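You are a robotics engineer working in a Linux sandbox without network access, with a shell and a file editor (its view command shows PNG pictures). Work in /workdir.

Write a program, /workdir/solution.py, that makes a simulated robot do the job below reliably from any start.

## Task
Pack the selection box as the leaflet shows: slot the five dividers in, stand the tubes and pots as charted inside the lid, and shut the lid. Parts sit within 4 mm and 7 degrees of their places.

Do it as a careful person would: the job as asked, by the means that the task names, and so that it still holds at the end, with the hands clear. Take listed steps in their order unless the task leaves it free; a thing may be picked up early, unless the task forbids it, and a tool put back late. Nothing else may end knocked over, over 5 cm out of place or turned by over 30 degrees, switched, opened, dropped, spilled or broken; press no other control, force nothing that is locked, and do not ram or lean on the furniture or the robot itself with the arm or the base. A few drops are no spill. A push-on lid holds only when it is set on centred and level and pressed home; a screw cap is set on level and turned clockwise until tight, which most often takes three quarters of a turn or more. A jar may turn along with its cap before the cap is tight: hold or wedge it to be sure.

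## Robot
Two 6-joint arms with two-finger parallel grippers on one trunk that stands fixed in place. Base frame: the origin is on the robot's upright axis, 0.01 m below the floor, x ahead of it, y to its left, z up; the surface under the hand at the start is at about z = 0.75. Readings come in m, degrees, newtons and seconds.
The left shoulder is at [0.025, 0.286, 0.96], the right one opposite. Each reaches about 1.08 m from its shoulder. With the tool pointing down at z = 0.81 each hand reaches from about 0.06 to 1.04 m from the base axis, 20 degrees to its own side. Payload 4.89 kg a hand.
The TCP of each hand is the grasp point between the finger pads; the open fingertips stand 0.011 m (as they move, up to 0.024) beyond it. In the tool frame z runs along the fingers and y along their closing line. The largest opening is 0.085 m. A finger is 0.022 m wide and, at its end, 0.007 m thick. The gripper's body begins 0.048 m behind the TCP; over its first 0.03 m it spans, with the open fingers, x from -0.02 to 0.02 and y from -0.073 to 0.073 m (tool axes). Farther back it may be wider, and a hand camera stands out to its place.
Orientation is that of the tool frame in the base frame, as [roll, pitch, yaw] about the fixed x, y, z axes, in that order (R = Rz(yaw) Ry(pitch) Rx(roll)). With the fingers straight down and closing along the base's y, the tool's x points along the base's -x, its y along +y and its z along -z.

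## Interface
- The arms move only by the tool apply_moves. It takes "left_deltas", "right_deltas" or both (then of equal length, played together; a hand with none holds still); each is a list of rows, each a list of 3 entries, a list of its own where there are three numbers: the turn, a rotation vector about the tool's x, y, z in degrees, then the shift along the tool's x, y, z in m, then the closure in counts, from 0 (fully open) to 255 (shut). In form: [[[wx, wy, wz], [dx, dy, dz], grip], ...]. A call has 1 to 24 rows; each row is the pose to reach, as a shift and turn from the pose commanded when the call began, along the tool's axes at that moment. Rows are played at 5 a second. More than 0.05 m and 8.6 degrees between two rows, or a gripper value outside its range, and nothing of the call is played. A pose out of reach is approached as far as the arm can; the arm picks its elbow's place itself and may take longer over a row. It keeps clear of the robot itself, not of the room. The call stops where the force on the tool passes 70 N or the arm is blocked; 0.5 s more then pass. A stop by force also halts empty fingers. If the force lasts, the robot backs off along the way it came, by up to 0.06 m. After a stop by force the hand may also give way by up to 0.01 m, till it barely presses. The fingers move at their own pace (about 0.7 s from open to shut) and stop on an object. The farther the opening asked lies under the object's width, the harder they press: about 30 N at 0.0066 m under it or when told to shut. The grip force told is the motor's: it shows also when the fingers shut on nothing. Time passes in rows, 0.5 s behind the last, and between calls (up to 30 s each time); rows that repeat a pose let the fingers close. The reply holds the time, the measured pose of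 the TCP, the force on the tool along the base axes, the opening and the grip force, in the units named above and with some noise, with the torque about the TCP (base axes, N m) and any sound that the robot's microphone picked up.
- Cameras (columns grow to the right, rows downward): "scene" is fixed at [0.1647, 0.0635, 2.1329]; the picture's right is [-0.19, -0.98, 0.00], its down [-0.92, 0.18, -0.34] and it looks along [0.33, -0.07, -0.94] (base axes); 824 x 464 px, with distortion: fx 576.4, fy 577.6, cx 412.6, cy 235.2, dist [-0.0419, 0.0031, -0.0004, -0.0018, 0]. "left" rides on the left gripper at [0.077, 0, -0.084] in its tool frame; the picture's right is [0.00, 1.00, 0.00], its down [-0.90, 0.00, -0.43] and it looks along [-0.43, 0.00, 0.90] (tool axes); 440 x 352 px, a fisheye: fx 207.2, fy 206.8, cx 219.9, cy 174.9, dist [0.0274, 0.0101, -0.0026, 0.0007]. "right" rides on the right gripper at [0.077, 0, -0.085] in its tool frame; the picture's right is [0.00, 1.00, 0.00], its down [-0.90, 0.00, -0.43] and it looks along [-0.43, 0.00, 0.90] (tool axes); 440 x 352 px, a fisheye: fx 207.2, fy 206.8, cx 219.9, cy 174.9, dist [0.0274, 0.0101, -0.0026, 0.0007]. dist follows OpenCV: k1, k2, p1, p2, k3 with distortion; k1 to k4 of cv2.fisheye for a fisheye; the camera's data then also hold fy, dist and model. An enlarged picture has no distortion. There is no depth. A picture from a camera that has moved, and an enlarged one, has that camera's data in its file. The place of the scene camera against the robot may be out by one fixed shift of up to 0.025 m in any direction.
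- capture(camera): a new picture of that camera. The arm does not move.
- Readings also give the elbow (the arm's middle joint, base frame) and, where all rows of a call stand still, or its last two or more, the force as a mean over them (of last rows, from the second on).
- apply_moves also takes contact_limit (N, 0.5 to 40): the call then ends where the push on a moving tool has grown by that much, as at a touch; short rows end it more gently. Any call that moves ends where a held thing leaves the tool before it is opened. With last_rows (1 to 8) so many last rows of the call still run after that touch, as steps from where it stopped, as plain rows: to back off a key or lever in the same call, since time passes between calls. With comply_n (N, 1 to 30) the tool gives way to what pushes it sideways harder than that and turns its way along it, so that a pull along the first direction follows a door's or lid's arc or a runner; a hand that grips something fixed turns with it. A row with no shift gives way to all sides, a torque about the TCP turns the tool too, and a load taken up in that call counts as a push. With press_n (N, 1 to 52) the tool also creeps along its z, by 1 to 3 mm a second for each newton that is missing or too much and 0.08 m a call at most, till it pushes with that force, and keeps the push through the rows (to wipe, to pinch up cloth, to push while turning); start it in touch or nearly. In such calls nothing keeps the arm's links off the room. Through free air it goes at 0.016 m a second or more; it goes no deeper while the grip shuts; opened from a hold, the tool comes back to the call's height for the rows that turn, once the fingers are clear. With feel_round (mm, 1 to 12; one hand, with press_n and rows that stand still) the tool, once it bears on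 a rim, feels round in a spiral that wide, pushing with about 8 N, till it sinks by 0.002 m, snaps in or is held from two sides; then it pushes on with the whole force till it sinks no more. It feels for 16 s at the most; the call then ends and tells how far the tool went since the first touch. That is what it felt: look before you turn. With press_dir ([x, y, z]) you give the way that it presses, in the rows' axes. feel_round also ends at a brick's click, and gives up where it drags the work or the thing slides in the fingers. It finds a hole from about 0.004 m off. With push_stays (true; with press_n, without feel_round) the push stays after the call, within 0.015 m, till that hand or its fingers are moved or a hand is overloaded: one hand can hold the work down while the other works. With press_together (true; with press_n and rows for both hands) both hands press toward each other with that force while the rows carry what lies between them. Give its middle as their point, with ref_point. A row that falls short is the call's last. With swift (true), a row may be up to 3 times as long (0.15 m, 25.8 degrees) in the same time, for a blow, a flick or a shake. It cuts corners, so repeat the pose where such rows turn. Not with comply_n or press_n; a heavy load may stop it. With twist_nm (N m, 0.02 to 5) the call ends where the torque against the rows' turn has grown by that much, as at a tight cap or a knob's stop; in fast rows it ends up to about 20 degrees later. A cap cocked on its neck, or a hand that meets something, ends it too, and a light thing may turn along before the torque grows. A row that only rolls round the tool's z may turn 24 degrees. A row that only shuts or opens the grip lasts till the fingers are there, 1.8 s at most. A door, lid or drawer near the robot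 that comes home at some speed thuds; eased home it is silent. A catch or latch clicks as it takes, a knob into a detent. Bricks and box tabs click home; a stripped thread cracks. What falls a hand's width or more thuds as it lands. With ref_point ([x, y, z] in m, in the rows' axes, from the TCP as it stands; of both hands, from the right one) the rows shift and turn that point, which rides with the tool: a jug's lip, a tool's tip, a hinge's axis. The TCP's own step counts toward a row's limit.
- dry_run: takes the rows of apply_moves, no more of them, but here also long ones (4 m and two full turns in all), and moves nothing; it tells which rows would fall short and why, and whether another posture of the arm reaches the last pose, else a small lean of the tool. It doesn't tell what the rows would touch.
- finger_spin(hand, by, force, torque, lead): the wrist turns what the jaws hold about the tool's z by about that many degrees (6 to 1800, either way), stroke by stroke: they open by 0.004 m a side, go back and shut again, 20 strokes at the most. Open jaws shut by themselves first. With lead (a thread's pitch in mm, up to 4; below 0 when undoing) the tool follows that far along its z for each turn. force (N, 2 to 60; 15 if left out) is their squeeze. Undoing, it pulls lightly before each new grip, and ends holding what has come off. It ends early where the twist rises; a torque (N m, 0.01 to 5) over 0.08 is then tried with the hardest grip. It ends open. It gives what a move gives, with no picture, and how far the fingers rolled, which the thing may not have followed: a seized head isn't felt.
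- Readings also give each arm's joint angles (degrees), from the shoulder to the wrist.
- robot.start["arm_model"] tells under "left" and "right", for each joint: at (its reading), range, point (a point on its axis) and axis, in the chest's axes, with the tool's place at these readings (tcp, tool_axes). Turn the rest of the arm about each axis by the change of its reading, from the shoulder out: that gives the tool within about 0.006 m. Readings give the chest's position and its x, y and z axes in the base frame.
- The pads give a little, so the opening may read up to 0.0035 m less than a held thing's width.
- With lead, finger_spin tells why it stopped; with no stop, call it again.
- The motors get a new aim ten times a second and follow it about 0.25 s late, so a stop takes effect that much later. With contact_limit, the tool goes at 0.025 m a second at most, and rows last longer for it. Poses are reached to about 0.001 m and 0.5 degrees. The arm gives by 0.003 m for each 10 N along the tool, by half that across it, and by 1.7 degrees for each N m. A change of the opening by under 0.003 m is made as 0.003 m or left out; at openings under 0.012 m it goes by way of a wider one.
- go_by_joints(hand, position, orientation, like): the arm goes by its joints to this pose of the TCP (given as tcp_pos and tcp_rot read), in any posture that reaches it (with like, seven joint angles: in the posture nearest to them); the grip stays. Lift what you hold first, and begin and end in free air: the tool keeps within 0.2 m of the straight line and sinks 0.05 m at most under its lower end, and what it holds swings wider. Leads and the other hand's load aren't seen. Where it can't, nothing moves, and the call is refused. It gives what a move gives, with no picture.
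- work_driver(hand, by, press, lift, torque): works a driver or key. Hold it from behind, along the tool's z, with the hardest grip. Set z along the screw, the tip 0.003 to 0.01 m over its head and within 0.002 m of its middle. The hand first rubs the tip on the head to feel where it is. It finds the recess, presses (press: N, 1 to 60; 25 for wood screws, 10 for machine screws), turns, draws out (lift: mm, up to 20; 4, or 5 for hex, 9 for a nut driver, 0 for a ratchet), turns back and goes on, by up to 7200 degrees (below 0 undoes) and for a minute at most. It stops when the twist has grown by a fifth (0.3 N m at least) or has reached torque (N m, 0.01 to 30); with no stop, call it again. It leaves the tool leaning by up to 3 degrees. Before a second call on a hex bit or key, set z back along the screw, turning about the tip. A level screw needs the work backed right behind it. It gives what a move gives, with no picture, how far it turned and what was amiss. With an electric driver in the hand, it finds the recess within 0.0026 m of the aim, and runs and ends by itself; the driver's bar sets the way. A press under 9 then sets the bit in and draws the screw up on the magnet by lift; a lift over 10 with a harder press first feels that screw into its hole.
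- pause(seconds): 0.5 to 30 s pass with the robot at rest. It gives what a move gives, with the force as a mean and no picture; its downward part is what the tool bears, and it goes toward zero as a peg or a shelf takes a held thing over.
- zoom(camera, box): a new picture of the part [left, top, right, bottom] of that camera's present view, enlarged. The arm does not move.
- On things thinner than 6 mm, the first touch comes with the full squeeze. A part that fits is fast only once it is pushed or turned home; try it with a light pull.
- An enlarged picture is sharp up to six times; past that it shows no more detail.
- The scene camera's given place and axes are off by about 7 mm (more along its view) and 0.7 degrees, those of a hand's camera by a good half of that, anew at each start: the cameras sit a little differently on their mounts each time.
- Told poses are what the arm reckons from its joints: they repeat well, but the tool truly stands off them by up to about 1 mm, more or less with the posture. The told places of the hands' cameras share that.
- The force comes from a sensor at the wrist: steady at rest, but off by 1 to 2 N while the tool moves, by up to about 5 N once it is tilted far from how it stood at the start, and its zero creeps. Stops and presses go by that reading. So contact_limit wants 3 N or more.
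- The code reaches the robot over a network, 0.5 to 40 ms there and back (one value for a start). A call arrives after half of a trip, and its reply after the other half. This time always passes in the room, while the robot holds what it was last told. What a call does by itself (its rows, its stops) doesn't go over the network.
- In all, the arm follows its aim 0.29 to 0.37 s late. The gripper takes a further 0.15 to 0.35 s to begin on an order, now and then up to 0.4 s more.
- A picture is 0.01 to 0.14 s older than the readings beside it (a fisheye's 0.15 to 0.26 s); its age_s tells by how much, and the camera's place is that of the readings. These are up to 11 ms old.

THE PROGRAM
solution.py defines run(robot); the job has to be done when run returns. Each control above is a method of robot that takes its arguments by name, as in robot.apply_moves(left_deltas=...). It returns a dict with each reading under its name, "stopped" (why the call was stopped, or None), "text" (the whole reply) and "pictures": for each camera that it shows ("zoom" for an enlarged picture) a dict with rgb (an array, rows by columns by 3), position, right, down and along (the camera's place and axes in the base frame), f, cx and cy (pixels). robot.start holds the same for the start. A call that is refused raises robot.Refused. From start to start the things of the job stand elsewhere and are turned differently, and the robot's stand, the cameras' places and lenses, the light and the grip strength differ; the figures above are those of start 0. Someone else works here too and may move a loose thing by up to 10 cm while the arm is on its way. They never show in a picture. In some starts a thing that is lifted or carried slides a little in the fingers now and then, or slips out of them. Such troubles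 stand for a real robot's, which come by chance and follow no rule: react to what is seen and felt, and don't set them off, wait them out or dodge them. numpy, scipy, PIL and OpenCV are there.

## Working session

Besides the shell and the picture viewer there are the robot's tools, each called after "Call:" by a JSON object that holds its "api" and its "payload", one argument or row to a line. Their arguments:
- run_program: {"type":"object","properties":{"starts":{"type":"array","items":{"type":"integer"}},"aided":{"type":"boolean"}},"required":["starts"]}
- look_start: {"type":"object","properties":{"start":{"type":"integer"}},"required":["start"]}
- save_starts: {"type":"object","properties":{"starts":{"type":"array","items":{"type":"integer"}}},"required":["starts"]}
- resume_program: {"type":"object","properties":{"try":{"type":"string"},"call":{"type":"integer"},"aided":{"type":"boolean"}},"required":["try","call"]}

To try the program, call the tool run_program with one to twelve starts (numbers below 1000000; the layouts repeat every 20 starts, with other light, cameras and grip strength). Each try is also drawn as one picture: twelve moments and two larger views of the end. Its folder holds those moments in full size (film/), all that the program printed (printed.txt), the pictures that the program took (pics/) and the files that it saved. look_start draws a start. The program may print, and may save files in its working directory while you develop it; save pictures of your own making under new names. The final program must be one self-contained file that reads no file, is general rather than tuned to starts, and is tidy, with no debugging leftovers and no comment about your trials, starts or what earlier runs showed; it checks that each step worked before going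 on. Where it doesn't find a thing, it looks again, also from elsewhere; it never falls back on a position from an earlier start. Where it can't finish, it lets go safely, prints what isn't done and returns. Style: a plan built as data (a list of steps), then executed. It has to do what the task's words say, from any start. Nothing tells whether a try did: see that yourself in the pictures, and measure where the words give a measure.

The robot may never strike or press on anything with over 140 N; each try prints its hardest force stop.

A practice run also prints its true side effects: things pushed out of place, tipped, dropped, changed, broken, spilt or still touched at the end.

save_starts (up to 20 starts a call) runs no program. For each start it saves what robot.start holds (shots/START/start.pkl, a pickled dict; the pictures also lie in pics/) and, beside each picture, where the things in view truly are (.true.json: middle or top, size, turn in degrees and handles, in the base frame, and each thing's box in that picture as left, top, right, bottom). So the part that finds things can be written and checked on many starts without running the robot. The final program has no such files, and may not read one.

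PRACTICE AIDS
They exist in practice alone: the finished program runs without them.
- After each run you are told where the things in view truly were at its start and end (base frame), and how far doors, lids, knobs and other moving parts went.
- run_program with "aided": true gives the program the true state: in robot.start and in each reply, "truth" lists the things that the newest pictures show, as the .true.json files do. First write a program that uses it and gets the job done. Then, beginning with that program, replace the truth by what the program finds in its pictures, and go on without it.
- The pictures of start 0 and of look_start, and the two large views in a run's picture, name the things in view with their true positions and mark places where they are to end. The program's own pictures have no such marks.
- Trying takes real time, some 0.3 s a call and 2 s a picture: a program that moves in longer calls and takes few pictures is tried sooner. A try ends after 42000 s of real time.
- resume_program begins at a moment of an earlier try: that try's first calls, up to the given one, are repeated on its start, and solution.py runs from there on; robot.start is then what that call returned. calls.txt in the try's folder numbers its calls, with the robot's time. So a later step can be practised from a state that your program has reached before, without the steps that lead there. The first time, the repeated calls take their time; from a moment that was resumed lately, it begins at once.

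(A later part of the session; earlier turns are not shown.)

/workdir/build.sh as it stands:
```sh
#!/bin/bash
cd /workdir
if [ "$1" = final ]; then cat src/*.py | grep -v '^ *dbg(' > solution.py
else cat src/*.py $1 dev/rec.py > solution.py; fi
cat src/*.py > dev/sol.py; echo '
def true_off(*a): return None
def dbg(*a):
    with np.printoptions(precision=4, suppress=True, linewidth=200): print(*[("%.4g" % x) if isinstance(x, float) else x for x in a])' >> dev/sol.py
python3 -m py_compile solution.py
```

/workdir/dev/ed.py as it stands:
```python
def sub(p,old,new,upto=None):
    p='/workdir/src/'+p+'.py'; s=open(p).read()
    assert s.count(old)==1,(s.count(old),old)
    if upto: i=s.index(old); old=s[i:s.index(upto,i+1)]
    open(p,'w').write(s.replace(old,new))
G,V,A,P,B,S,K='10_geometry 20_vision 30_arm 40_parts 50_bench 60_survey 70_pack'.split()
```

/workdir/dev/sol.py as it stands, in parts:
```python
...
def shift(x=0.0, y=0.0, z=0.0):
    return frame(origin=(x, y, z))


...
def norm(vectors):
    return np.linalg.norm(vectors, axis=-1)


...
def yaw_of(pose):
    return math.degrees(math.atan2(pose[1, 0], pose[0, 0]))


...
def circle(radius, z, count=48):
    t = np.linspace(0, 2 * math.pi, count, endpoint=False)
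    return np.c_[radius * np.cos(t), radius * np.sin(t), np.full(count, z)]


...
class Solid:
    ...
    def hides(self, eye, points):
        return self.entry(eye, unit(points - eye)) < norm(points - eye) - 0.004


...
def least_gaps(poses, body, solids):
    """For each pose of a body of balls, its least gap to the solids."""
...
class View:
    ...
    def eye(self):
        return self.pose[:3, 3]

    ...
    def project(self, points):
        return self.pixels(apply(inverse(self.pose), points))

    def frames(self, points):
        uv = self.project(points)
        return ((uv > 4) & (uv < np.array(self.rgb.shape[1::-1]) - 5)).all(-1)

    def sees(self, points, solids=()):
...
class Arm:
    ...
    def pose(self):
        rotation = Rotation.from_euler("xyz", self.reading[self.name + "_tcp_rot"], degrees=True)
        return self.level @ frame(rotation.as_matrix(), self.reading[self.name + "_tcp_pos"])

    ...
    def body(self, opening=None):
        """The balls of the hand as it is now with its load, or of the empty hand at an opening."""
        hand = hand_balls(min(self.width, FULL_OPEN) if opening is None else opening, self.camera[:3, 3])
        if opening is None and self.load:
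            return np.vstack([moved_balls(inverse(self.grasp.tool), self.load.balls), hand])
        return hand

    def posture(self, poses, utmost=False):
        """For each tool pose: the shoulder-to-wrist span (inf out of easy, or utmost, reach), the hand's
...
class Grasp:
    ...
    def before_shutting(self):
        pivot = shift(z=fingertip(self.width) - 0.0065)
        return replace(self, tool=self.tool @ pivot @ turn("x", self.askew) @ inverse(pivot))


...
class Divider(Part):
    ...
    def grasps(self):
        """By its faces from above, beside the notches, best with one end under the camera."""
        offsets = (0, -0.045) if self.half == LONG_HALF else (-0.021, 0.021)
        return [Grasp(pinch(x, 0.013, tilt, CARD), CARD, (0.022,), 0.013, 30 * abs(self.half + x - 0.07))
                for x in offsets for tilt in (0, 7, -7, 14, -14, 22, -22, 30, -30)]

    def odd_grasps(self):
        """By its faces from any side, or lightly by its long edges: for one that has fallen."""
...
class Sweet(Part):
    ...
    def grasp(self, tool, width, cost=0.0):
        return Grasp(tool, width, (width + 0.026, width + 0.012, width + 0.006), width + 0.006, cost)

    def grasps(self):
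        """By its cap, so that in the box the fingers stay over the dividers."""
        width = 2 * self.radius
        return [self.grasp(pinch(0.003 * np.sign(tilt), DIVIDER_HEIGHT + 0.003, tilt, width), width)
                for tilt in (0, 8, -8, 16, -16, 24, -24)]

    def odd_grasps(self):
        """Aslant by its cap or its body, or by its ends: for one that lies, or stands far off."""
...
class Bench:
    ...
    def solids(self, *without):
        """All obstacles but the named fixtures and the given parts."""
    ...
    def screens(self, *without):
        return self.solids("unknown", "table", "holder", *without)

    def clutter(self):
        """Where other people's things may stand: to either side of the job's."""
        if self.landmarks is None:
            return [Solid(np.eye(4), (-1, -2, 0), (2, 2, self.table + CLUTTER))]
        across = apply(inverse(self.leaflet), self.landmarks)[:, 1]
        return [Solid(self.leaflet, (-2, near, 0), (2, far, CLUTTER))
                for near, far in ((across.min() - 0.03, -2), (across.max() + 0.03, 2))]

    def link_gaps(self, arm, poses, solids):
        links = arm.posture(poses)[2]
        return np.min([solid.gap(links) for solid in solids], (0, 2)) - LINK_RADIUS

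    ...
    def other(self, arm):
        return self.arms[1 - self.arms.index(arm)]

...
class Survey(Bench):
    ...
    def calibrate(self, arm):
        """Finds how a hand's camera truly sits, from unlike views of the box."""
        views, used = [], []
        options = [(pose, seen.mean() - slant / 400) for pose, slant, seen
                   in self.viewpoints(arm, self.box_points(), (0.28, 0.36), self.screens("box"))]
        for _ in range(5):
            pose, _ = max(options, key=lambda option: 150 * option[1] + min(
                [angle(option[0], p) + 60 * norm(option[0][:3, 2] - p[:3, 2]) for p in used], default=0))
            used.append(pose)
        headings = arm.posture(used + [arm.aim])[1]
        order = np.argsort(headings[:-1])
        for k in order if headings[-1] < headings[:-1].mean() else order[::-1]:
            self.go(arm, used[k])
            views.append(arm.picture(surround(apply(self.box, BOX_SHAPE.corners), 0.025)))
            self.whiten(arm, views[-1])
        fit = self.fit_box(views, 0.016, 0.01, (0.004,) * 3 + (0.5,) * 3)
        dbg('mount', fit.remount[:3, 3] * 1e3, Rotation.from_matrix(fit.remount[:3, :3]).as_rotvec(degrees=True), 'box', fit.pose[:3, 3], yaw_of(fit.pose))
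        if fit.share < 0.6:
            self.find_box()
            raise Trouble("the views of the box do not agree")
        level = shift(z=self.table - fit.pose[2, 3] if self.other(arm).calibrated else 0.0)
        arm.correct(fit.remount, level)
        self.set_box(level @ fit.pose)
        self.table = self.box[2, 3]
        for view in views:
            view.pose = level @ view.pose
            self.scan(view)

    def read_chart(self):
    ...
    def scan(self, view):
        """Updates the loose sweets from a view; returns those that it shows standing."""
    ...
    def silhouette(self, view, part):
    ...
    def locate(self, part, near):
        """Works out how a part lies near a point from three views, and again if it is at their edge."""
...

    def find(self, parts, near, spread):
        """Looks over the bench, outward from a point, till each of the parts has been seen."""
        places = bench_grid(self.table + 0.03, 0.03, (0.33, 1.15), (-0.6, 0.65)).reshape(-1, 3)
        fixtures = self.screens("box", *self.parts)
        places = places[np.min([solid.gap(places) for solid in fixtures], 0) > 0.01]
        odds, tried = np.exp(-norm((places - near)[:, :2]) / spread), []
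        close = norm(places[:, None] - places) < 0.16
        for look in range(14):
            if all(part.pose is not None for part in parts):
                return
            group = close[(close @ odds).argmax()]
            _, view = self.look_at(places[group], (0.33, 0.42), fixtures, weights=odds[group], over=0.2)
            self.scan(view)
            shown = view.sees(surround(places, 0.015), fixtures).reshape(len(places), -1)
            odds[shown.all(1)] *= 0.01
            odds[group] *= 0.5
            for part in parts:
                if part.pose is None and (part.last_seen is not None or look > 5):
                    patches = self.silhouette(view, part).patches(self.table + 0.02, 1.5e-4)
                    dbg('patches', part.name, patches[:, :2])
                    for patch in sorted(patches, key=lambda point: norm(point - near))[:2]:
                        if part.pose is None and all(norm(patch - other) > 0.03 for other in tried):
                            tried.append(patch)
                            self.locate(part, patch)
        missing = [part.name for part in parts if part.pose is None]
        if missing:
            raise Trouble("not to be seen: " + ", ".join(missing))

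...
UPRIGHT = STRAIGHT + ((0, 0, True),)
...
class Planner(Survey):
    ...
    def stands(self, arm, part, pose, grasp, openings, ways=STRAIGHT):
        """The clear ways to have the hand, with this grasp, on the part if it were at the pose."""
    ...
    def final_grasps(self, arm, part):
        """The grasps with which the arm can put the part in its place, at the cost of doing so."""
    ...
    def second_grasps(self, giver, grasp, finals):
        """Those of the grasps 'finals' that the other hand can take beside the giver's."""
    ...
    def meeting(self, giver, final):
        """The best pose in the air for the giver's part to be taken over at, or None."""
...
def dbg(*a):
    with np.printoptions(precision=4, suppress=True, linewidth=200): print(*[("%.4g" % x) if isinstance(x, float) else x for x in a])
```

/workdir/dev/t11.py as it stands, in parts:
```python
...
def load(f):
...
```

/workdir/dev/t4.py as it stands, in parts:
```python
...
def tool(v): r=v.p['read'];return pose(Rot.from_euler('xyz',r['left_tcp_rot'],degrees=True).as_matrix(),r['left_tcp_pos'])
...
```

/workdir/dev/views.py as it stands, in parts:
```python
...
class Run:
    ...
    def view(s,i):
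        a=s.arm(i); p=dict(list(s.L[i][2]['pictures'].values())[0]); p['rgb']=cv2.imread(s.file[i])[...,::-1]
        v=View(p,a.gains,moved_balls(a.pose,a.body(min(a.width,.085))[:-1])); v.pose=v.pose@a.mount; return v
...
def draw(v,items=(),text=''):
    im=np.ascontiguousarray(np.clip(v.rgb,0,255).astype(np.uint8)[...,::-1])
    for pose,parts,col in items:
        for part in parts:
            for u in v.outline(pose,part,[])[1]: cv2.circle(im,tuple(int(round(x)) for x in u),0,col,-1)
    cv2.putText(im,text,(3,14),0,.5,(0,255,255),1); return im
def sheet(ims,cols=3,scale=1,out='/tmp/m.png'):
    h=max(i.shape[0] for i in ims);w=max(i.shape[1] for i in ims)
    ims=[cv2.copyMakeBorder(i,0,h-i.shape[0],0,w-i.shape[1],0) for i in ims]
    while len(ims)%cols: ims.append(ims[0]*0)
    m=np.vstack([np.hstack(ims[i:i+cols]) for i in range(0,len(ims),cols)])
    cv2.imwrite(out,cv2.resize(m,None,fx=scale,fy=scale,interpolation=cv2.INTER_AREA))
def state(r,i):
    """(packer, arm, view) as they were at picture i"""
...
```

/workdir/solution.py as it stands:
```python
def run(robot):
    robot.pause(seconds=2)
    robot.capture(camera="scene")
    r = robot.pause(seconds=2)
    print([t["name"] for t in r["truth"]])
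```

```bash
cd /workdir; ./build.sh; grep -n "green pot\|lid " runs/029_start101/log.txt | head -30 | cut -c1-150; sed -n '/^\[9[0-9]\]/,/^\[172\]/p' runs/029_start133/log.txt | grep -v "cand\|fit_box" | cut -c1-190; python3 - <<'EOF'
import pickle,numpy as np
L=pickle.load(open('runs/029_start133/rec.pkl','rb'))
for i in range(130,137):
    n,k,r=L[i]
    if 'left_tcp_pos' in r: print(i,n,r['left_tcp_pos'],r['left_tcp_rot'],r['left_ft_force'],r['left_gripper_width'],k.get('left_deltas',[0])[-1])
EOF
cat /tmp/v.py
```

```text
10:[7] lid 111.9 0.9405 79
31:[42]   cand green pot [ 0.8381 -0.3492  0.7321] 0.3069 31
85:[70] patches green pot []
87:[73] patches green pot []
88:[77] patches green pot []
89:[80] patches green pot []
90:[84] patches green pot []
96:[87] patches green pot []
98:[90] patches green pot []
99:[95] patches green pot []
100:[95] FAIL find the tubes and pots not to be seen: green pot
126:[117] patches green pot []
128:[120] patches green pot []
129:[124] patches green pot []
130:[127] patches green pot []
131:[131] patches green pot []
137:[134] patches green pot []
139:[137] patches green pot []
140:[142] patches green pot []
141:[142] FAIL find the tubes and pots not to be seen: green pot
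169:[164] patches green pot []
171:[167] patches green pot []
172:[171] patches green pot []
173:[174] patches green pot []
174:[178] patches green pot []
181:[181] patches green pot []
183:[185] patches green pot []
185:[189] patches green pot []
186:[189] FAIL find the tubes and pots not to be seen: green pot
212:[210] patches green pot []
[90] in_slot 40 1
[90] PLACED long divider [-0.7  0.8 -1.3] tilt 0 True
[90] PLAN short divider left 0.8 tilt 0 w 0.0027 0.0301 -35.57 0.022 [0. 0. 0.]
[96] refit short divider [-0.2174 -0.3041] 0.8625 138 TRUE [ 0.1 -0.2 -0.9] tilt 0
[99] gripped False 0.0005992 0.0025 31.1
[100] ASIDE short divider [ 0.6943 -0.0357  0.7484] 35 35
[103] in_hand short divider [ 0.4807 -0.3979 -0.2061] 0.05829 0.9561 109 was [-0.1  0.3 -0.5] tilt 35 TRUE [-0.5  0.7 -0.3] tilt 35
[106] seat [ 0.0108  0.4218 -0.3135] 0.0025
[111] patches short divider [[ 0.6982 -0.023 ]
 [ 0.8403  0.0272]
 [ 0.7811  0.1163]
 [ 0.8392 -0.1748]]
[120] LOCATE short divider 1817 89.96 TRUE [-1.1 -0.4  0.2] tilt 90
[120] confirm 0.8833 424
[125] lid 114.2 0.8852 108
[125] PLAN short divider left 0.9848 tilt 2.165 w 0.028 0.01505 -46.18 0.042 [0. 0. 0.]
[130] refit short divider [ 0.143  -0.3386] 0.9 144 TRUE [-1.1  0.5 -0.1] tilt 90
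[132]    ! apply_moves stopped in row 13 (left hand): the force on the tool changed by as much as was asked; the  {}
[134]    ! apply_moves stopped in row 1 (left hand): the force on the tool passed its limit at 70 N (the readings {}
[135] gripped True 0.003132 0.0232 0
[137] FAIL slot in short divider 1 the fingers missed the short divider
[140] patches short divider [[ 0.7686  0.0979]
 [ 0.7017 -0.0195]
 [ 0.833   0.0029]
 [ 0.6974 -0.1733]
 [ 0.7832 -0.1537]
 [ 0.8487 -0.1538]]
[149] LOCATE short divider 1829 89.38 TRUE [-0.2  0.  -0. ] tilt 90
[149] confirm 0.7958 382
[149] PLAN short divider right 1.798 tilt 22 w 0.0027 0.02993 146 0.022 [0. 0. 0.]
[155] refit short divider [0.0437 0.0612] 0.8812 141 TRUE [ 0.6 -0.  -0.9] tilt 0
[158] gripped False 0.000309 0.0025 31.9
[159]    ! apply_moves stopped in row 6 (right hand): the held thing left the tool; the commanded pose is now the {}
[159] FAIL slot in short divider 1 the short divider slipped out of the fingers
[162] patches short divider [[0.8478 0.0863]]
[171] LOCATE short divider 663.7 178.7 TRUE [0.4 1.  1.5] tilt 0
[171] confirm 0.7458 358
[171] PLAN short divider right 1.55 tilt 21.81 w 0.0027 0.02993 146.4 0.022 [-0.  0.  0.]
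[175] refit short divider [0.3132 0.4452] 0.7812 125 TRUE [-0.1 -1.1 -2.1] tilt 0
[178] gripped False 0.0006848 0.0025 31.5
[185] in_hand short divider [ 2.5568 -0.2674 -1.1821] 0.02422 0.8878 87 was [ 0.3 -0.1 -3.8] tilt 3 TRUE [-2.3  0.1 -2.7] tilt 3
[188]    ! apply_moves stopped in row 15 (right hand): the force on the tool changed by as much as was asked; the {}
[188] seat [-0.2243  0.3424  3.4239] 0.0025
[192] refit short divider [-0.0079 -0.0594] 0.775 124 TRUE [-0.  -0.  -1.3] tilt 0
[194] pressed -0.002695 0.0127
[197] in_slot 40 1
[197] PLACED short divider [-0.   0.  -1.3] tilt 0 True
[197] PLAN short divider right 1.806 tilt 0 w 0.0027 0.021 -35.57 0.022 [0. 0. 0.]
[200] refit short divider [-0.34   -0.4754] 0.8688 139 TRUE [ 0.8 -0.2 -0.9] tilt 0
[203] gripped False 0.0008454 0.0025 31
[209] in_hand short divider [ 1.0565 -0.1822 -0.1748] 0.07509 0.9038 94 was [-0.5 -0.1 -0.7] tilt 0 TRUE [-1.6  0.1 -0.5] tilt 0
[212]    ! apply_moves stopped in row 15 (right hand): the force on the tool changed by as much as was asked; the {}
[212] seat [ 0.1773 -0.2039 -0.6748] 0.0025
[216] refit short divider [-0.0532 -0.4036] 0.803 106 TRUE [ 1.2 -0.5 -1.3] tilt 0
[218] pressed 0.01694 0.0127
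[221] in_slot 40 1
[221] PLACED short divider [ 1.2  0.  -1.3] tilt 0 True
[221] PLAN short divider right 1.033 tilt 7 w 0.0027 0.0239 -35.37 0.022 [0. 0. 0.]
[224] refit short divider [-0.42   -0.5874] 0.8875 142 TRUE [ 0.5 -0.1 -0.9] tilt 0
[227] gripped False 0.0002512 0.0025 32.4
[233] in_hand short divider [ 1.6468 -0.271  -0.3206] 0.02256 0.898 88 was [ 0.7 -0.6 -0.2] tilt 1 TRUE [-0.9 -0.4  0.1] tilt 1
[236] seat [ 0.0663  0.3851 -0.7205] 0.0025
[240] refit short divider [0.0108 0.084 ] 0.725 116 TRUE [ 1.  -0.4 -1.3] tilt 0
[242] pressed -0.1462 0.0127
[245] in_slot 40 1
[245] PLACED short divider [ 1.  -0.5 -1.3] tilt 0 True
[248] lid 114.7 0.9556 129
[248] PLAN short divider left 0.8175 tilt 0.2565 w 0.028 -0.0301 -46.05 0.042 [0. 0. 0.]
[253] refit short divider [-0.182  -0.0801] 0.8938 143 TRUE [-0.1  0.6  0.5] tilt 90
[257] gripped False 0.001739 0.0279 17.3
[258] HANDOVER left [ 0.58   -0.17    0.8273] [0.0239 0.     0.0376]
[266] in_hand short divider [ 0.6055 -0.156  -0.1721] 0.2254 0.845 218 was [ 0.4  0.5 -0.4] tilt 45 TRUE [-0.3  0.6 -0.2] tilt 45
[279] in_hand short divider [ 0.3103 -0.2184 -0.1848] 0.1094 0.899 89 was [-0.7 -0.2 -2. ] tilt 0 TRUE [-1.   0.1 -1.8] tilt 0
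[282]    ! apply_moves stopped in row 15 (right hand): the force on the tool changed by as much as was asked; the {}
[282] seat [-0.001  -0.1716  0.99  ] 0.0025
[286] refit short divider [-0.0219 -0.1733] 0.8313 133 TRUE [ 1.3  0.  -1.3] tilt 0
[288] pressed -0.2503 0.0127
[291] in_slot 40 1
[291] PLACED short divider [ 1.3  0.3 -1.3] tilt 0 True
[291] PLAN green tube right 0.8 tilt 0 w 0.029 -2.836e-18 0 0.055 [0. 0. 0.]
[297] gripped False 0.0007263 0.0293 32.8
[303] in_hand green tube [ 0.0424 -0.1267  0.1069] 0.2433 0.9953 210 was [-0.6 -0.1 -0.8] tilt 0 TRUE [-0.8  0.  -0.9] tilt 0
[306]    ! apply_moves stopped in row 15 (right hand): the force on the tool changed by as much as was asked; the {}
[306] seat [ 0.4736 -0.1833  0.0091] 0.0293
[310] refit green tube [ 0.1728 -0.3754] 0.9388 230 TRUE [ 0.   0.7 -1.3] tilt 0
[310] PLACED green tube [-0.3  0.5 -1.3] tilt 0 True
[310] PLAN purple tube right 1.067 tilt 8 w 0.029 -0.0002225 29.79 0.055 [0. 0. 0.]
[316] gripped False 0.0003793 0.0293 28.4
[322] in_hand purple tube [-0.1667 -0.2524 -0.5025] 0.3916 1 204 was [-0.8 -0.  -1.6] tilt 0 TRUE [-0.8  0.3 -1.1] tilt 0
[325]    ! apply_moves stopped in row 15 (right hand): the force on the tool changed by as much as was asked; the {}
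[325] seat [ 0.3852 -0.0409 -0.2008] 0.0293
[329] refit purple tube [ 0.1866 -0.5334] 0.9461 228 TRUE [-0.6  1.1 -1.3] tilt 0
[329] PLACED purple tube [-1.1  0.9 -1.3] tilt 0 True
[329] PLAN red tube right 1.067 tilt 8 w 0.029 -0.0002225 29.74 0.055 [0. 0. 0.]
[336] gripped False 0.0005468 0.0289 29
[343] in_hand red tube [ 0.1398 -0.0923 -0.322 ] 0.2496 1 204 was [-1.   0.4 -1.5] tilt 0 TRUE [-1.2  0.5 -1.2] tilt 0
[346]    ! apply_moves stopped in row 15 (right hand): the force on the tool changed by as much as was asked; the {}
[346] seat [0.4834 0.0598 0.1806] 0.0289
[350] refit red tube [ 0.4555 -0.1731] 0.9461 228 TRUE [-0.5  1.  -1.3] tilt 0
[350] PLACED red tube [-0.7  0.5 -1.3] tilt 0 True
[350] PLAN orange tube right 1.067 tilt 8 w 0.029 -0.0002225 29.72 0.055 [0. 0. 0.]
[356] gripped False 0.000829 0.0293 35.7
[363] in_hand orange tube [ 0.2719 -0.4315 -0.2818] 0.2686 0.9903 204 was [-0.4 -0.7 -1.5] tilt 0 TRUE [-0.7 -0.3 -1.3] tilt 0
[366]    ! apply_moves stopped in row 15 (right hand): the force on the tool changed by as much as was asked; the {}
[366] seat [0.7869 0.2369 0.3228] 0.0293
[370] refit orange tube [ 0.7482 -0.221 ] 0.9295 224 TRUE [-0.6  1.1 -1.3] tilt 0
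[370] PLACED orange tube [-0.7  0.3 -1.3] tilt 0 True
[370] PLAN yellow tube right 0.8 tilt 0 w 0.029 -2.836e-18 -30 0.055 [0. 0. 0.]
[376] gripped False 0.0005761 0.0293 28.7
[382] in_hand yellow tube [ 0.1117 -0.0923  0.2214] 0.176 1 208 was [-0.2 -0.1 -1.2] tilt 0 TRUE [-0.3  0.  -1.4] tilt 0
[385]    ! apply_moves stopped in row 15 (right hand): the force on the tool changed by as much as was asked; the {}
[385] seat [-0.573  -0.0961  0.0203] 0.0289
[389] refit yellow tube [-0.8685 -0.1132] 0.9918 243 TRUE [-0.2 -0.2 -1.3] tilt 0
[389] PLACED yellow tube [-0.5  0.6 -1.3] tilt 0 True
[392] lid 114.9 0.8273 91
[392] PLAN red pot right 0.8 tilt 0 w 0.0326 -2.795e-18 0 0.0586 [0. 0. 0.]
[398] gripped False 0.001095 0.0319 29.2
[404] in_hand red pot [-0.0264 -0.8106  0.6644] 0.4517 0.6786 57 was [-0.8 -0.8 -0.6] tilt 4 TRUE [-0.9 -0.  -1.3] tilt 4
[407]    ! apply_moves stopped in row 15 (right hand): the force on the tool changed by as much as was asked; the {}
[407] seat [0.4043 0.1949 1.0664] 0.0319
[411] refit red pot [ 0.2787 -2.3813] 0.8108 90 TRUE [-0.1  0.6 -0.6] tilt 0
[411] PLACED red pot [-2.4  0.1 -0.6] tilt 0 True
[414] lid 114.9 0.9286 130
[414] PLAN orange pot right 3.963 tilt 16 w 0.0326 -0.003291 0.3691 0.0586 [0. 0. 0.]
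[420] gripped False 0.0005295 0.0319 28.6
[427] in_hand orange pot [-1.0713  0.2113  0.8029] 0.5743 1 75 was [-1.9 -0.2 -0.4] tilt 0 TRUE [-1.  -0.4 -1.2] tilt 0
[430]    ! apply_moves stopped in row 15 (right hand): the force on the tool changed by as much as was asked; the {}
[430] seat [-0.0047  0.0569  0.6242] 0.0319
[434] refit orange pot [0.55   0.5226] 0.7952 66 TRUE [-0.7  1.5 -0.6] tilt 0
[434] PLACED orange pot [-0.1  1.1 -0.6] tilt 0 True
[437] lid 115 0.7857 77
[437] PLAN yellow pot right 1.275 tilt 8 w 0.0326 -0.0001762 14.8 0.0586 [0. 0. 0.]
[443] gripped False 0.0008211 0.0325 28.9
[450] in_hand yellow pot [ 0.011  -0.6369  1.141 ] 0.3562 0.9878 81 was [-0.9 -0.1 -0.9] tilt 0 TRUE [-0.9  0.4 -2.1] tilt 0
[453]    ! apply_moves stopped in row 15 (right hand): the force on the tool changed by as much as was asked; the {}
[453] seat [ 0.1367 -0.0775  1.0426] 0.0325
[457] refit yellow pot [ 1.123  -0.0877] 0.7395 88 TRUE [-0.6  0.9 -0.6] tilt 0
[457] PLACED yellow pot [-0.5 -0.2 -0.6] tilt 0 True
[457] PLAN green pot right 0.8 tilt 0 w 0.0326 -2.795e-18 -45 0.0586 [0. 0. 0.]
[463] gripped False 0.0009127 0.0325 28.4
[469] in_hand green pot [-0.2524 -0.2328  0.0016] 1.191 1 86 was [-0.1 -0.4 -0.7] tilt 0 TRUE [-0.3 -0.1 -0.7] tilt 0
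[472] seat [0.1724 0.1451 0.1242] 0.0325
[476] refit green pot [-0.0912  0.3516] 0.6614 84 TRUE [ 0.9  0.4 -0.6] tilt 0
[476] PLACED green pot [ 1.2  0.5 -0.6] tilt 0 True
[476] PLAN purple pot right 0.8 tilt 0 w 0.0326 -2.795e-18 45 0.0586 [0. 0. 0.]
[483] gripped False 0.001183 0.0319 29.3
[489] in_hand purple pot [-0.2499 -0.0629  0.7314] 0.5977 1 83 was [-0.7  0.2 -1.1] tilt 0 TRUE [-0.6  0.3 -1.9] tilt 0
[492]    ! apply_moves stopped in row 15 (right hand): the force on the tool changed by as much as was asked; the {}
[492] seat [ 0.0074 -0.2012  0.9451] 0.0319
[496] refit purple pot [-0.0321 -0.4416] 0.6929 88 TRUE [-0.3  0.5 -0.6] tilt 0
[496] PLACED purple pot [-0.8  0.5 -0.6] tilt 0 True
[499] refit red tube [ 0.1315 -0.186 ] 0.9812 314 TRUE [-0.4  0.3 -1.3] tilt 0
[499] refit orange tube [ 0.5351 -0.2193] 0.9844 252 TRUE [-0.8  0.5 -1.3] tilt 0
[499] refit yellow tube [-0.9341  0.4   ] 1 245 TRUE [-0.8 -0.2 -1.3] tilt 0
[499] refit green tube [ 0.0692 -0.3847] 0.9653 250 TRUE [-0.4  0.6 -1.3] tilt 0
[499] refit purple tube [-0.2957 -0.5991] 0.9375 300 TRUE [-0.5  0.  -1.3] tilt 0
[499] refit red pot [ 0.2733 -2.5648] 0.6691 91 TRUE [-0.3  0.2 -0.6] tilt 0
[499] refit orange pot [ 0.1405 -0.0949] 0.9586 139 TRUE [-0.3  0.9 -0.6] tilt 0
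[499] refit yellow pot [ 0.8564 -0.4501] 1 147 TRUE [-0.3  0.5 -0.6] tilt 0
[499] refit green pot [-0.109   1.1178] 0.7353 100 TRUE [-0.3  0.3 -0.6] tilt 0
[499] refit purple pot [-0.2277 -0.2693] 0.7115 74 TRUE [-0.3  0.  -0.6] tilt 0
[499] INSPECT [0.2, 0.6, 1.0, 0.4, 0.7, 2.6, 0.2, 1.0, 1.1, 0.4]
[499] in_slot 40 1
[499] in_slot 24 1
[499] in_slot 40 1
[499] in_slot 40 1
[499] in_slot 40 1
[502] lid 115 0.7857 77
[506]    ! apply_moves stopped in row 16 (right hand): the force on the tool changed by as much as was asked; the {'heard': 'click'}
[506] lid end [-0.1618 -0.5956  2.1396]
[510] lid shut? 23 1
[511] cpu 63.15
131 apply_moves [0.7163, -0.036, 0.7911] [-177.7, -0.4, 133.9] [-0.4, 0.4, -0.5] 0.042 [[0.1757739188545301, 0.07171358686354323, 0.06701040762764215], [-0.00024000245729782765, -0.00017755200513536185, 0.025064335730636933], 129]
132 apply_moves [0.7158, -0.0372, 0.7694] [-177.8, -0.3, 133.9] [-0.5, 0.2, 1.0] 0.042 [[0.1758592936545777, 0.07150397165636788, 0.06701042542173037], [-0.00027153655243072894, -0.00010035941517755331, 0.025064441892860723], 129]
133 apply_moves [0.7157, -0.0373, 0.7704] [-177.7, -0.4, 133.9] [-0.4, 0.0, -0.3] 0.042 [[-5.196621874458271e-16, -7.144751200070019e-15, 4.262100559216526e-14], [7.786355192940242e-06, -1.2552328888526532e-06, -0.00149997926554446], 129]
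134 apply_moves [0.7168, -0.0371, 0.7731] [-178.1, -0.3, 133.9] [0.6, 0.9, 3.8] 0.0141 [[0.0, 0.0, 0.0], [0.0, 0.0, 0.0], 184]
135 apply_moves [0.716, -0.0378, 0.7729] [-177.8, -0.4, 134.0] [-1.2, 0.2, 3.5] 0.0232 [[0.0, 0.0, 0.0], [0.0, 0.0, 0.0], 184]
136 apply_moves [0.716, -0.0378, 0.7731] [-177.8, -0.4, 133.9] [0.0, 0.2, -0.3] 0.0424 [[0.0, 0.0, 0.0], [0.0, 0.0, 0.0], 129]
import sys; sys.path.insert(0,'dev')
from views import *
r=Run(sys.argv[1]); ims=[]
print([i for i in r.idx if i<160])
for i in map(int,sys.argv[2:]):
    i=max(k for k in r.idx if k<=i)
    p,a,v=state(r,i)
    ims.append(cv2.resize(draw(v,[(p.box,[BOX_SHAPE],(0,255,0))] if p.box is not None else [],'%d %s %s'%(i,a.name,a.gains.round(2))),(420,420)))
sheet(ims,3)
```

```bash
cd /workdir && cat > /tmp/f.py <<'EOF'
import sys; sys.path.insert(0,'dev')
from views import *
r=Run('runs/029_start101'); ims=[]
c=np.array([0.884,0.014,0.775])
for i in r.idx:
    if not 8<i<245: continue
    p,a,v=state(r,i)
    cap=c+circle(.016,0,16)
    s=v.sees(cap,p.screens(*p.parts)).mean()
    if i<100: print(i,a.name[0],v.eye.round(2),v.frames(cap).mean(),s, [round(x.hides(v.eye,cap).mean(),2) for x in p.screens('box',*p.parts)])
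    if v.frames(cap).all() and (i<100 or i>200):
        u=v.project(c); M=np.array([[1,0,75-u[0]],[0,1,75-u[1]]],float)
        im=cv2.warpAffine(draw(v),M,(150,150)); cv2.putText(im,str(i),(3,14),0,.5,(0,255,255),1); ims.append(im)
sheet(ims,8)
print(p.leaflet[:3,3],yaw_of(p.leaflet))
EOF
python3 /tmp/f.py; grep -n "green pot" runs/029_start101/log.txt | sed -n 28,45p | cut -c1-120
```

```text
12 r [ 0.78 -0.08  1.05] 1.0 0.0 [np.float64(1.0), np.float64(0.0)]
15 r [ 0.59 -0.07  0.98] 1.0 0.0 [np.float64(1.0), np.float64(0.0)]
18 r [ 0.78 -0.06  1.05] 1.0 0.0 [np.float64(1.0), np.float64(0.0)]
21 r [ 0.88 -0.24  0.98] 0.375 0.0 [np.float64(0.81), np.float64(0.0)]
24 r [ 0.76 -0.07  1.05] 1.0 0.0 [np.float64(1.0), np.float64(0.0)]
30 l [ 0.8  -0.1   1.04] 0.875 0.0 [np.float64(1.0), np.float64(0.0)]
33 l [ 0.78 -0.05  1.04] 1.0 0.0 [np.float64(1.0), np.float64(0.0)]
36 l [0.61 0.03 0.97] 1.0 0.0 [np.float64(1.0), np.float64(0.0)]
39 l [ 0.77 -0.08  1.04] 1.0 0.0 [np.float64(1.0), np.float64(0.0)]
42 l [0.87 0.1  0.97] 0.625 0.0625 [np.float64(0.88), np.float64(0.0)]
45 l [0.74 0.19 1.07] 0.0 0.0 [np.float64(1.0), np.float64(0.0)]
48 l [0.71 0.19 1.  ] 1.0 0.0 [np.float64(1.0), np.float64(0.0)]
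52 r [ 0.79 -0.26  1.18] 0.0 0.0 [np.float64(1.0), np.float64(0.0)]
55 r [0.89 0.03 1.07] 1.0 0.25 [np.float64(0.75), np.float64(0.0)]
58 r [ 0.64 -0.4   1.09] 0.0 0.0 [np.float64(1.0), np.float64(0.0)]
61 r [ 0.98 -0.4   1.09] 0.0 0.0 [np.float64(0.0), np.float64(0.0)]
64 r [ 0.47 -0.13  1.09] 0.0 0.0 [np.float64(1.0), np.float64(0.0)]
67 r [ 0.93 -0.04  1.09] 1.0 0.5625 [np.float64(0.44), np.float64(0.0)]
70 r [0.62 0.16 1.18] 0.0 0.0 [np.float64(1.0), np.float64(0.0)]
73 r [ 0.83 -0.53  1.18] 0.0 0.0 [np.float64(0.81), np.float64(0.0)]
77 l [0.93 0.29 1.09] 0.0 0.0 [np.float64(0.31), np.float64(0.0)]
80 l [0.42 0.17 1.09] 0.0 0.0 [np.float64(1.0), np.float64(0.0)]
84 r [ 0.44 -0.4   1.18] 0.0 0.0 [np.float64(1.0), np.float64(0.0)]
87 r [ 0.87 -0.38  0.99] 1.0 0.375 [np.float64(0.62), np.float64(0.0)]
90 r [ 1.04 -0.38  1.09] 0.0 0.0 [np.float64(0.0), np.float64(0.0)]
95 l [0.67 0.45 1.18] 0.0 0.0 [np.float64(0.69), np.float64(0.0)]
99 r [ 0.79 -0.26  1.18] 0.0 0.0 [np.float64(1.0), np.float64(0.0)]
[ 0.992 -0.006  0.745] -2.0
186:[189] FAIL find the tubes and pots not to be seen: green pot
212:[210] patches green pot []
215:[213] patches green pot []
220:[216] patches green pot []
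222:[219] patches green pot []
223:[222] patches green pot []
227:[226] patches green pot [[0.8869 0.0161]]
229:[230]   cand green pot [0.8826 0.0234 0.7321] 0.0875 7
231:[241] LOCATE green pot 656.9 4.08 TRUE [-0.2 -0.3 -1. ] tilt 0
431:[542] PLAN green pot right 15.35 tilt 20.56 w 0.0326 -0.006282 5.708 0.0586 [0.0697 0.0064 0.007 ]
432:[546] refit green pot [ 0.2626 -0.6484] 0.68 34 TRUE [ 0.2 -0.7 -1.1] tilt 0
442:[561] in_hand green pot [ 0.7066 -1.2367  0.0376] 1.802 0.85 68 was [-0.2 -1.2 -0.2] tilt 4 TRUE [-0.3 -0.  -0.2] ti
446:[568] refit green pot [ 2.1118 -0.4311] 0.8553 65 TRUE [ 0.1 -0.4 -0.4] tilt 0
447:[568] PLACED green pot [ 0.9  1.7 -0.4] tilt 0 True
467:[590] refit green pot [ 1.9144 -0.9618] 0.85 136 TRUE [-0.  -0.1 -0.4] tilt 0
```

View /tmp/m.png

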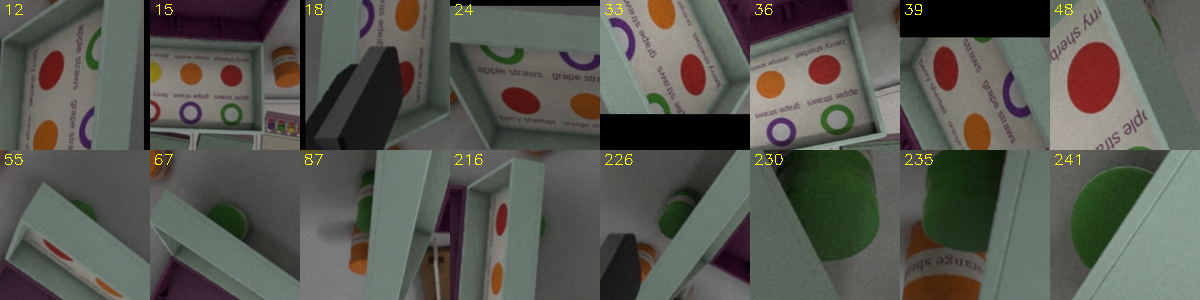

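```bash
cd /workdir && python3 - <<'EOF'
import sys; sys.path.insert(0,'dev')
from ed import *
sub(S,'''        odds, tried = np.exp(-norm((places - near)[:, :2]) / spread), []
''','''        odds, views, tried = np.exp(-norm((places - near)[:, :2]) / spread), [], {part: [] for part in parts}
''')
sub(S,'''            self.scan(view)
            shown = view.sees(surround''','''            views.append(view)
            self.scan(view)
            shown = view.sees(surround''')
sub(S,'''                    patches = self.silhouette(view, part).patches(self.table + 0.02, 1.5e-4)
''','''                    self.try_patches(part, views, near, tried[part])
''',upto='        missing = [part.name')
sub(S,'''    def find(self, parts, near, spread):''','''    def try_patches(self, part, views, near, tried):
        """Looks closely at the next two patches of a part's colour: it may lie there, or be half hidden."""
        patches = [patch for view in views for patch in self.silhouette(view, part).patches(self.table + 0.02, 1.5e-4)]
        fresh = (patch for patch in sorted(patches, key=lambda point: norm(point - near))
                 if part.pose is None and all(norm(patch - other) > 0.03 for other in tried))
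        for patch in itertools.islice(fresh, 2):
            dbg('patch', part.name, patch[:2])
            tried.append(patch)
            self.locate(part, patch)

    def find(self, parts, near, spread):''')
EOF
./build.sh; grep -h "HANDOVER\|ASIDE" runs/0*_start{13,113,133}/log.txt /dev/null; grep -l HANDOVER runs/0*/log.txt | tr '\n' ' '; cat > /tmp/g.py <<'EOF'
import sys; sys.path.insert(0,'dev')
from views import *
r=Run('runs/029_start133'); p,a,v=state(r,103); p.landmarks=r.snap[103]['landmarks']
for x in p.arms: x.reading=r.L[100][2]; x.aim=x.pose
part=a.load; t=p.other(a)
F=p.final_grasps(t,part); print(len(F)); S=list(p.second_grasps(a,a.grasp,F)); print(len(S))
for f in S[:8]:
    m=p.meeting(a,f); print(f.tool[:3,3].round(3),f.tool[:3,2].round(2),None if m is None else m[:3,3])
print(a.grasp.tool.round(3), a.grasp.openings)
a.load=None
print([(g.tool[0,3].round(3),g.tool[0,2].round(2)) for g in F])
for g in part.grasps()+part.odd_grasps():
    if next(p.second_grasps(a,g,F),None):
        st=p.stands(a,part,part.pose,g.before_shutting(),g.openings,UPRIGHT)
        if st: print('ok',g.tool[:3,3].round(3),g.tool[:3,2].round(2),st[0].cost)
EOF
python3 /tmp/g.py
```

```text
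[134] HANDOVER left [ 0.58   -0.17    0.8131] [0.0239 0.     0.0376]
[487] ASIDE green pot [ 0.64   -0.19    0.7331] 0 0.2
[497] ASIDE green pot [ 0.52   -0.27    0.7331] 0 2.078
[99] HANDOVER left [ 0.58   -0.17    0.8128] [0.0239 0.     0.0376]
[114] ASIDE short divider [ 0.6943 -0.0357  0.7466] 35 35
[463] HANDOVER left [ 0.58   -0.17    0.8256] [0.0239 0.     0.0376]
[100] ASIDE short divider [ 0.6943 -0.0357  0.7484] 35 35
[258] HANDOVER left [ 0.58   -0.17    0.8273] [0.0239 0.     0.0376]
runs/012_start113/log.txt runs/013_start113/log.txt runs/014_start103/log.txt runs/016_start1/log.txt runs/017_start6/log.txt runs/021_start8/log.txt runs/023_start6/log.txt runs/024_start7/log.txt runs/028_start133/log.txt runs/028_start203/log.txt runs/029_start133/log.txt 18
0
[[-1.     0.    -0.003  0.031]
 [-0.     1.     0.     0.   ]
 [ 0.003 -0.    -1.     0.039]
 [ 0.     0.     0.     1.   ]] (0.022, 0.013)
[(np.float64(0.024), np.float64(-0.12)), (np.float64(-0.024), np.float64(0.12)), (np.float64(0.027), np.float64(-0.24)), (np.float64(-0.027), np.float64(0.24)), (np.float64(0.03), np.float64(-0.37)), (np.float64(-0.03), np.float64(0.37)), (np.float64(0.021), np.float64(0.0)), (np.float64(-0.021), np.float64(-0.0)), (np.float64(-0.015), np.float64(-0.24)), (np.float64(0.015), np.float64(0.24)), (np.float64(-0.012), np.float64(-0.37)), (np.float64(0.012), np.float64(0.37)), (np.float64(-0.018), np.float64(-0.12)), (np.float64(0.018), np.float64(0.12)), (np.float64(-0.021), np.float64(0.0)), (np.float64(0.021), np.float64(-0.0)), (np.float64(-0.027), np.float64(0.24)), (np.float64(0.027), np.float64(-0.24))]grep: runs/0*_start13/log.txt: No such file or directory
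```

```bash
cd /workdir && cat >> /tmp/g.py <<'EOF'
print('---'); print(part.pose[:3,3])
for g in part.grasps()+part.odd_grasps():
    f=next(p.second_grasps(a,g,F),None)
    if f and not g.askew and g.width<.004 and g.tool[2,2]<-.3:
        low=part.pose@g.tool
        sp,h,l=a.posture([low,shift(z=.05)@low])
        print(g.tool[:3,3].round(3),g.tool[:3,2].round(2),sp.round(3),h.round(),'gap',least_gaps([low],a.body(.022),p.solids(part)).round(4),least_gaps([low],a.body(.013),p.solids(part)).round(4),p.link_gaps(a,[low],p.solids(part)).round(3),p.link_gaps(a,[low],p.clutter()).round(3))
EOF
python3 /tmp/g.py | sed -n '/---/,$p'; grep -B6 -A3 HANDOVER runs/013_start113/log.txt | cut -c1-150
```

```text
---
[0.86200816 0.14119941 0.7549295 ]
[-0.05   0.     0.036] [ 0.82  0.   -0.57] [0.545 0.538] [-22. -22.] gap [0.0067] [0.005] [0.049] [-0.049]
[-0.035  0.     0.036] [ 0.82  0.   -0.57] [0.56  0.552] [-22. -22.] gap [0.0067] [0.005] [0.048] [-0.049]
[-0.02   0.     0.036] [ 0.82  0.   -0.57] [0.574 0.567] [-23. -23.] gap [0.0105] [0.0095] [0.048] [-0.05]
[0.02  0.    0.036] [-0.82  0.   -0.57] [inf inf] [-27. -27.] gap [0.0107] [0.0096] [0.048] [0.081]
[0.035 0.    0.036] [-0.82  0.   -0.57] [inf inf] [-27. -27.] gap [0.0069] [0.005] [0.035] [0.085]
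[0.05  0.    0.036] [-0.82  0.   -0.57] [inf inf] [-27. -27.] gap [0.0069] [0.0051] [0.023] [0.089]
[0.055 0.    0.022] [-0.94  0.   -0.34] [inf inf] [-23. -23.] gap [0.0024] [-0.0021] [-0.009] [0.056]
[-0.055  0.     0.022] [ 0.94 -0.   -0.34] [0.559 0.544] [-13. -13.] gap [-0.0358] [-0.0358] [-0.038] [-0.083]
[88] pressed -0.1961
[89] PLACED long divider [ 0.3 -0.   0.2] tilt 0 True
[89] PLAN short divider left 2.633 tilt 55 w 0.0027 -0.04962 -22.24 0.022 [0. 0. 0.]
[94]   cand orange pot [0.9098 0.102  0.7404] 0.23 23
[94] refit short divider [0.4574 0.6416] 0.7625 122 TRUE [ 1.  -1.3  0.6] tilt 0
[98] gripped False 0.0008227 0.0023 34.1
[99] HANDOVER left [ 0.58   -0.17    0.8128] [0.0239 0.     0.0376]
[105] in_hand short divider [ 4.7446 -0.1754  1.7864] 2.201 0.1449 31 was [ 1.3 -0.3  0.6] tilt 24 TRUE [-3.  -0.1 -1. ] tilt 24
[115] fit_box [0.0805 0.1064 0.    ] -0.08406 0.9909 109
[117] in_hand short divider [ 1.2882  0.5112 -0.2037] 0.4431 0.9278 90 was [0.5 0.5 0.9] tilt 1 TRUE [-0.8 -0.   1.1] tilt 1
```

```bash
cd /workdir && python3 - <<'EOF'
import pickle,cv2,numpy as np
ims=[cv2.resize(pickle.load(open(f'shots/{s}/start.pkl','rb'))['pictures']['scene']['rgb'][...,::-1],(330,186),interpolation=cv2.INTER_AREA) for s in range(20)]
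cv2.imwrite('/tmp/m.png',np.vstack([np.hstack(ims[i:i+4]) for i in range(0,20,4)]))
EOF
```

```text
(no output)
```

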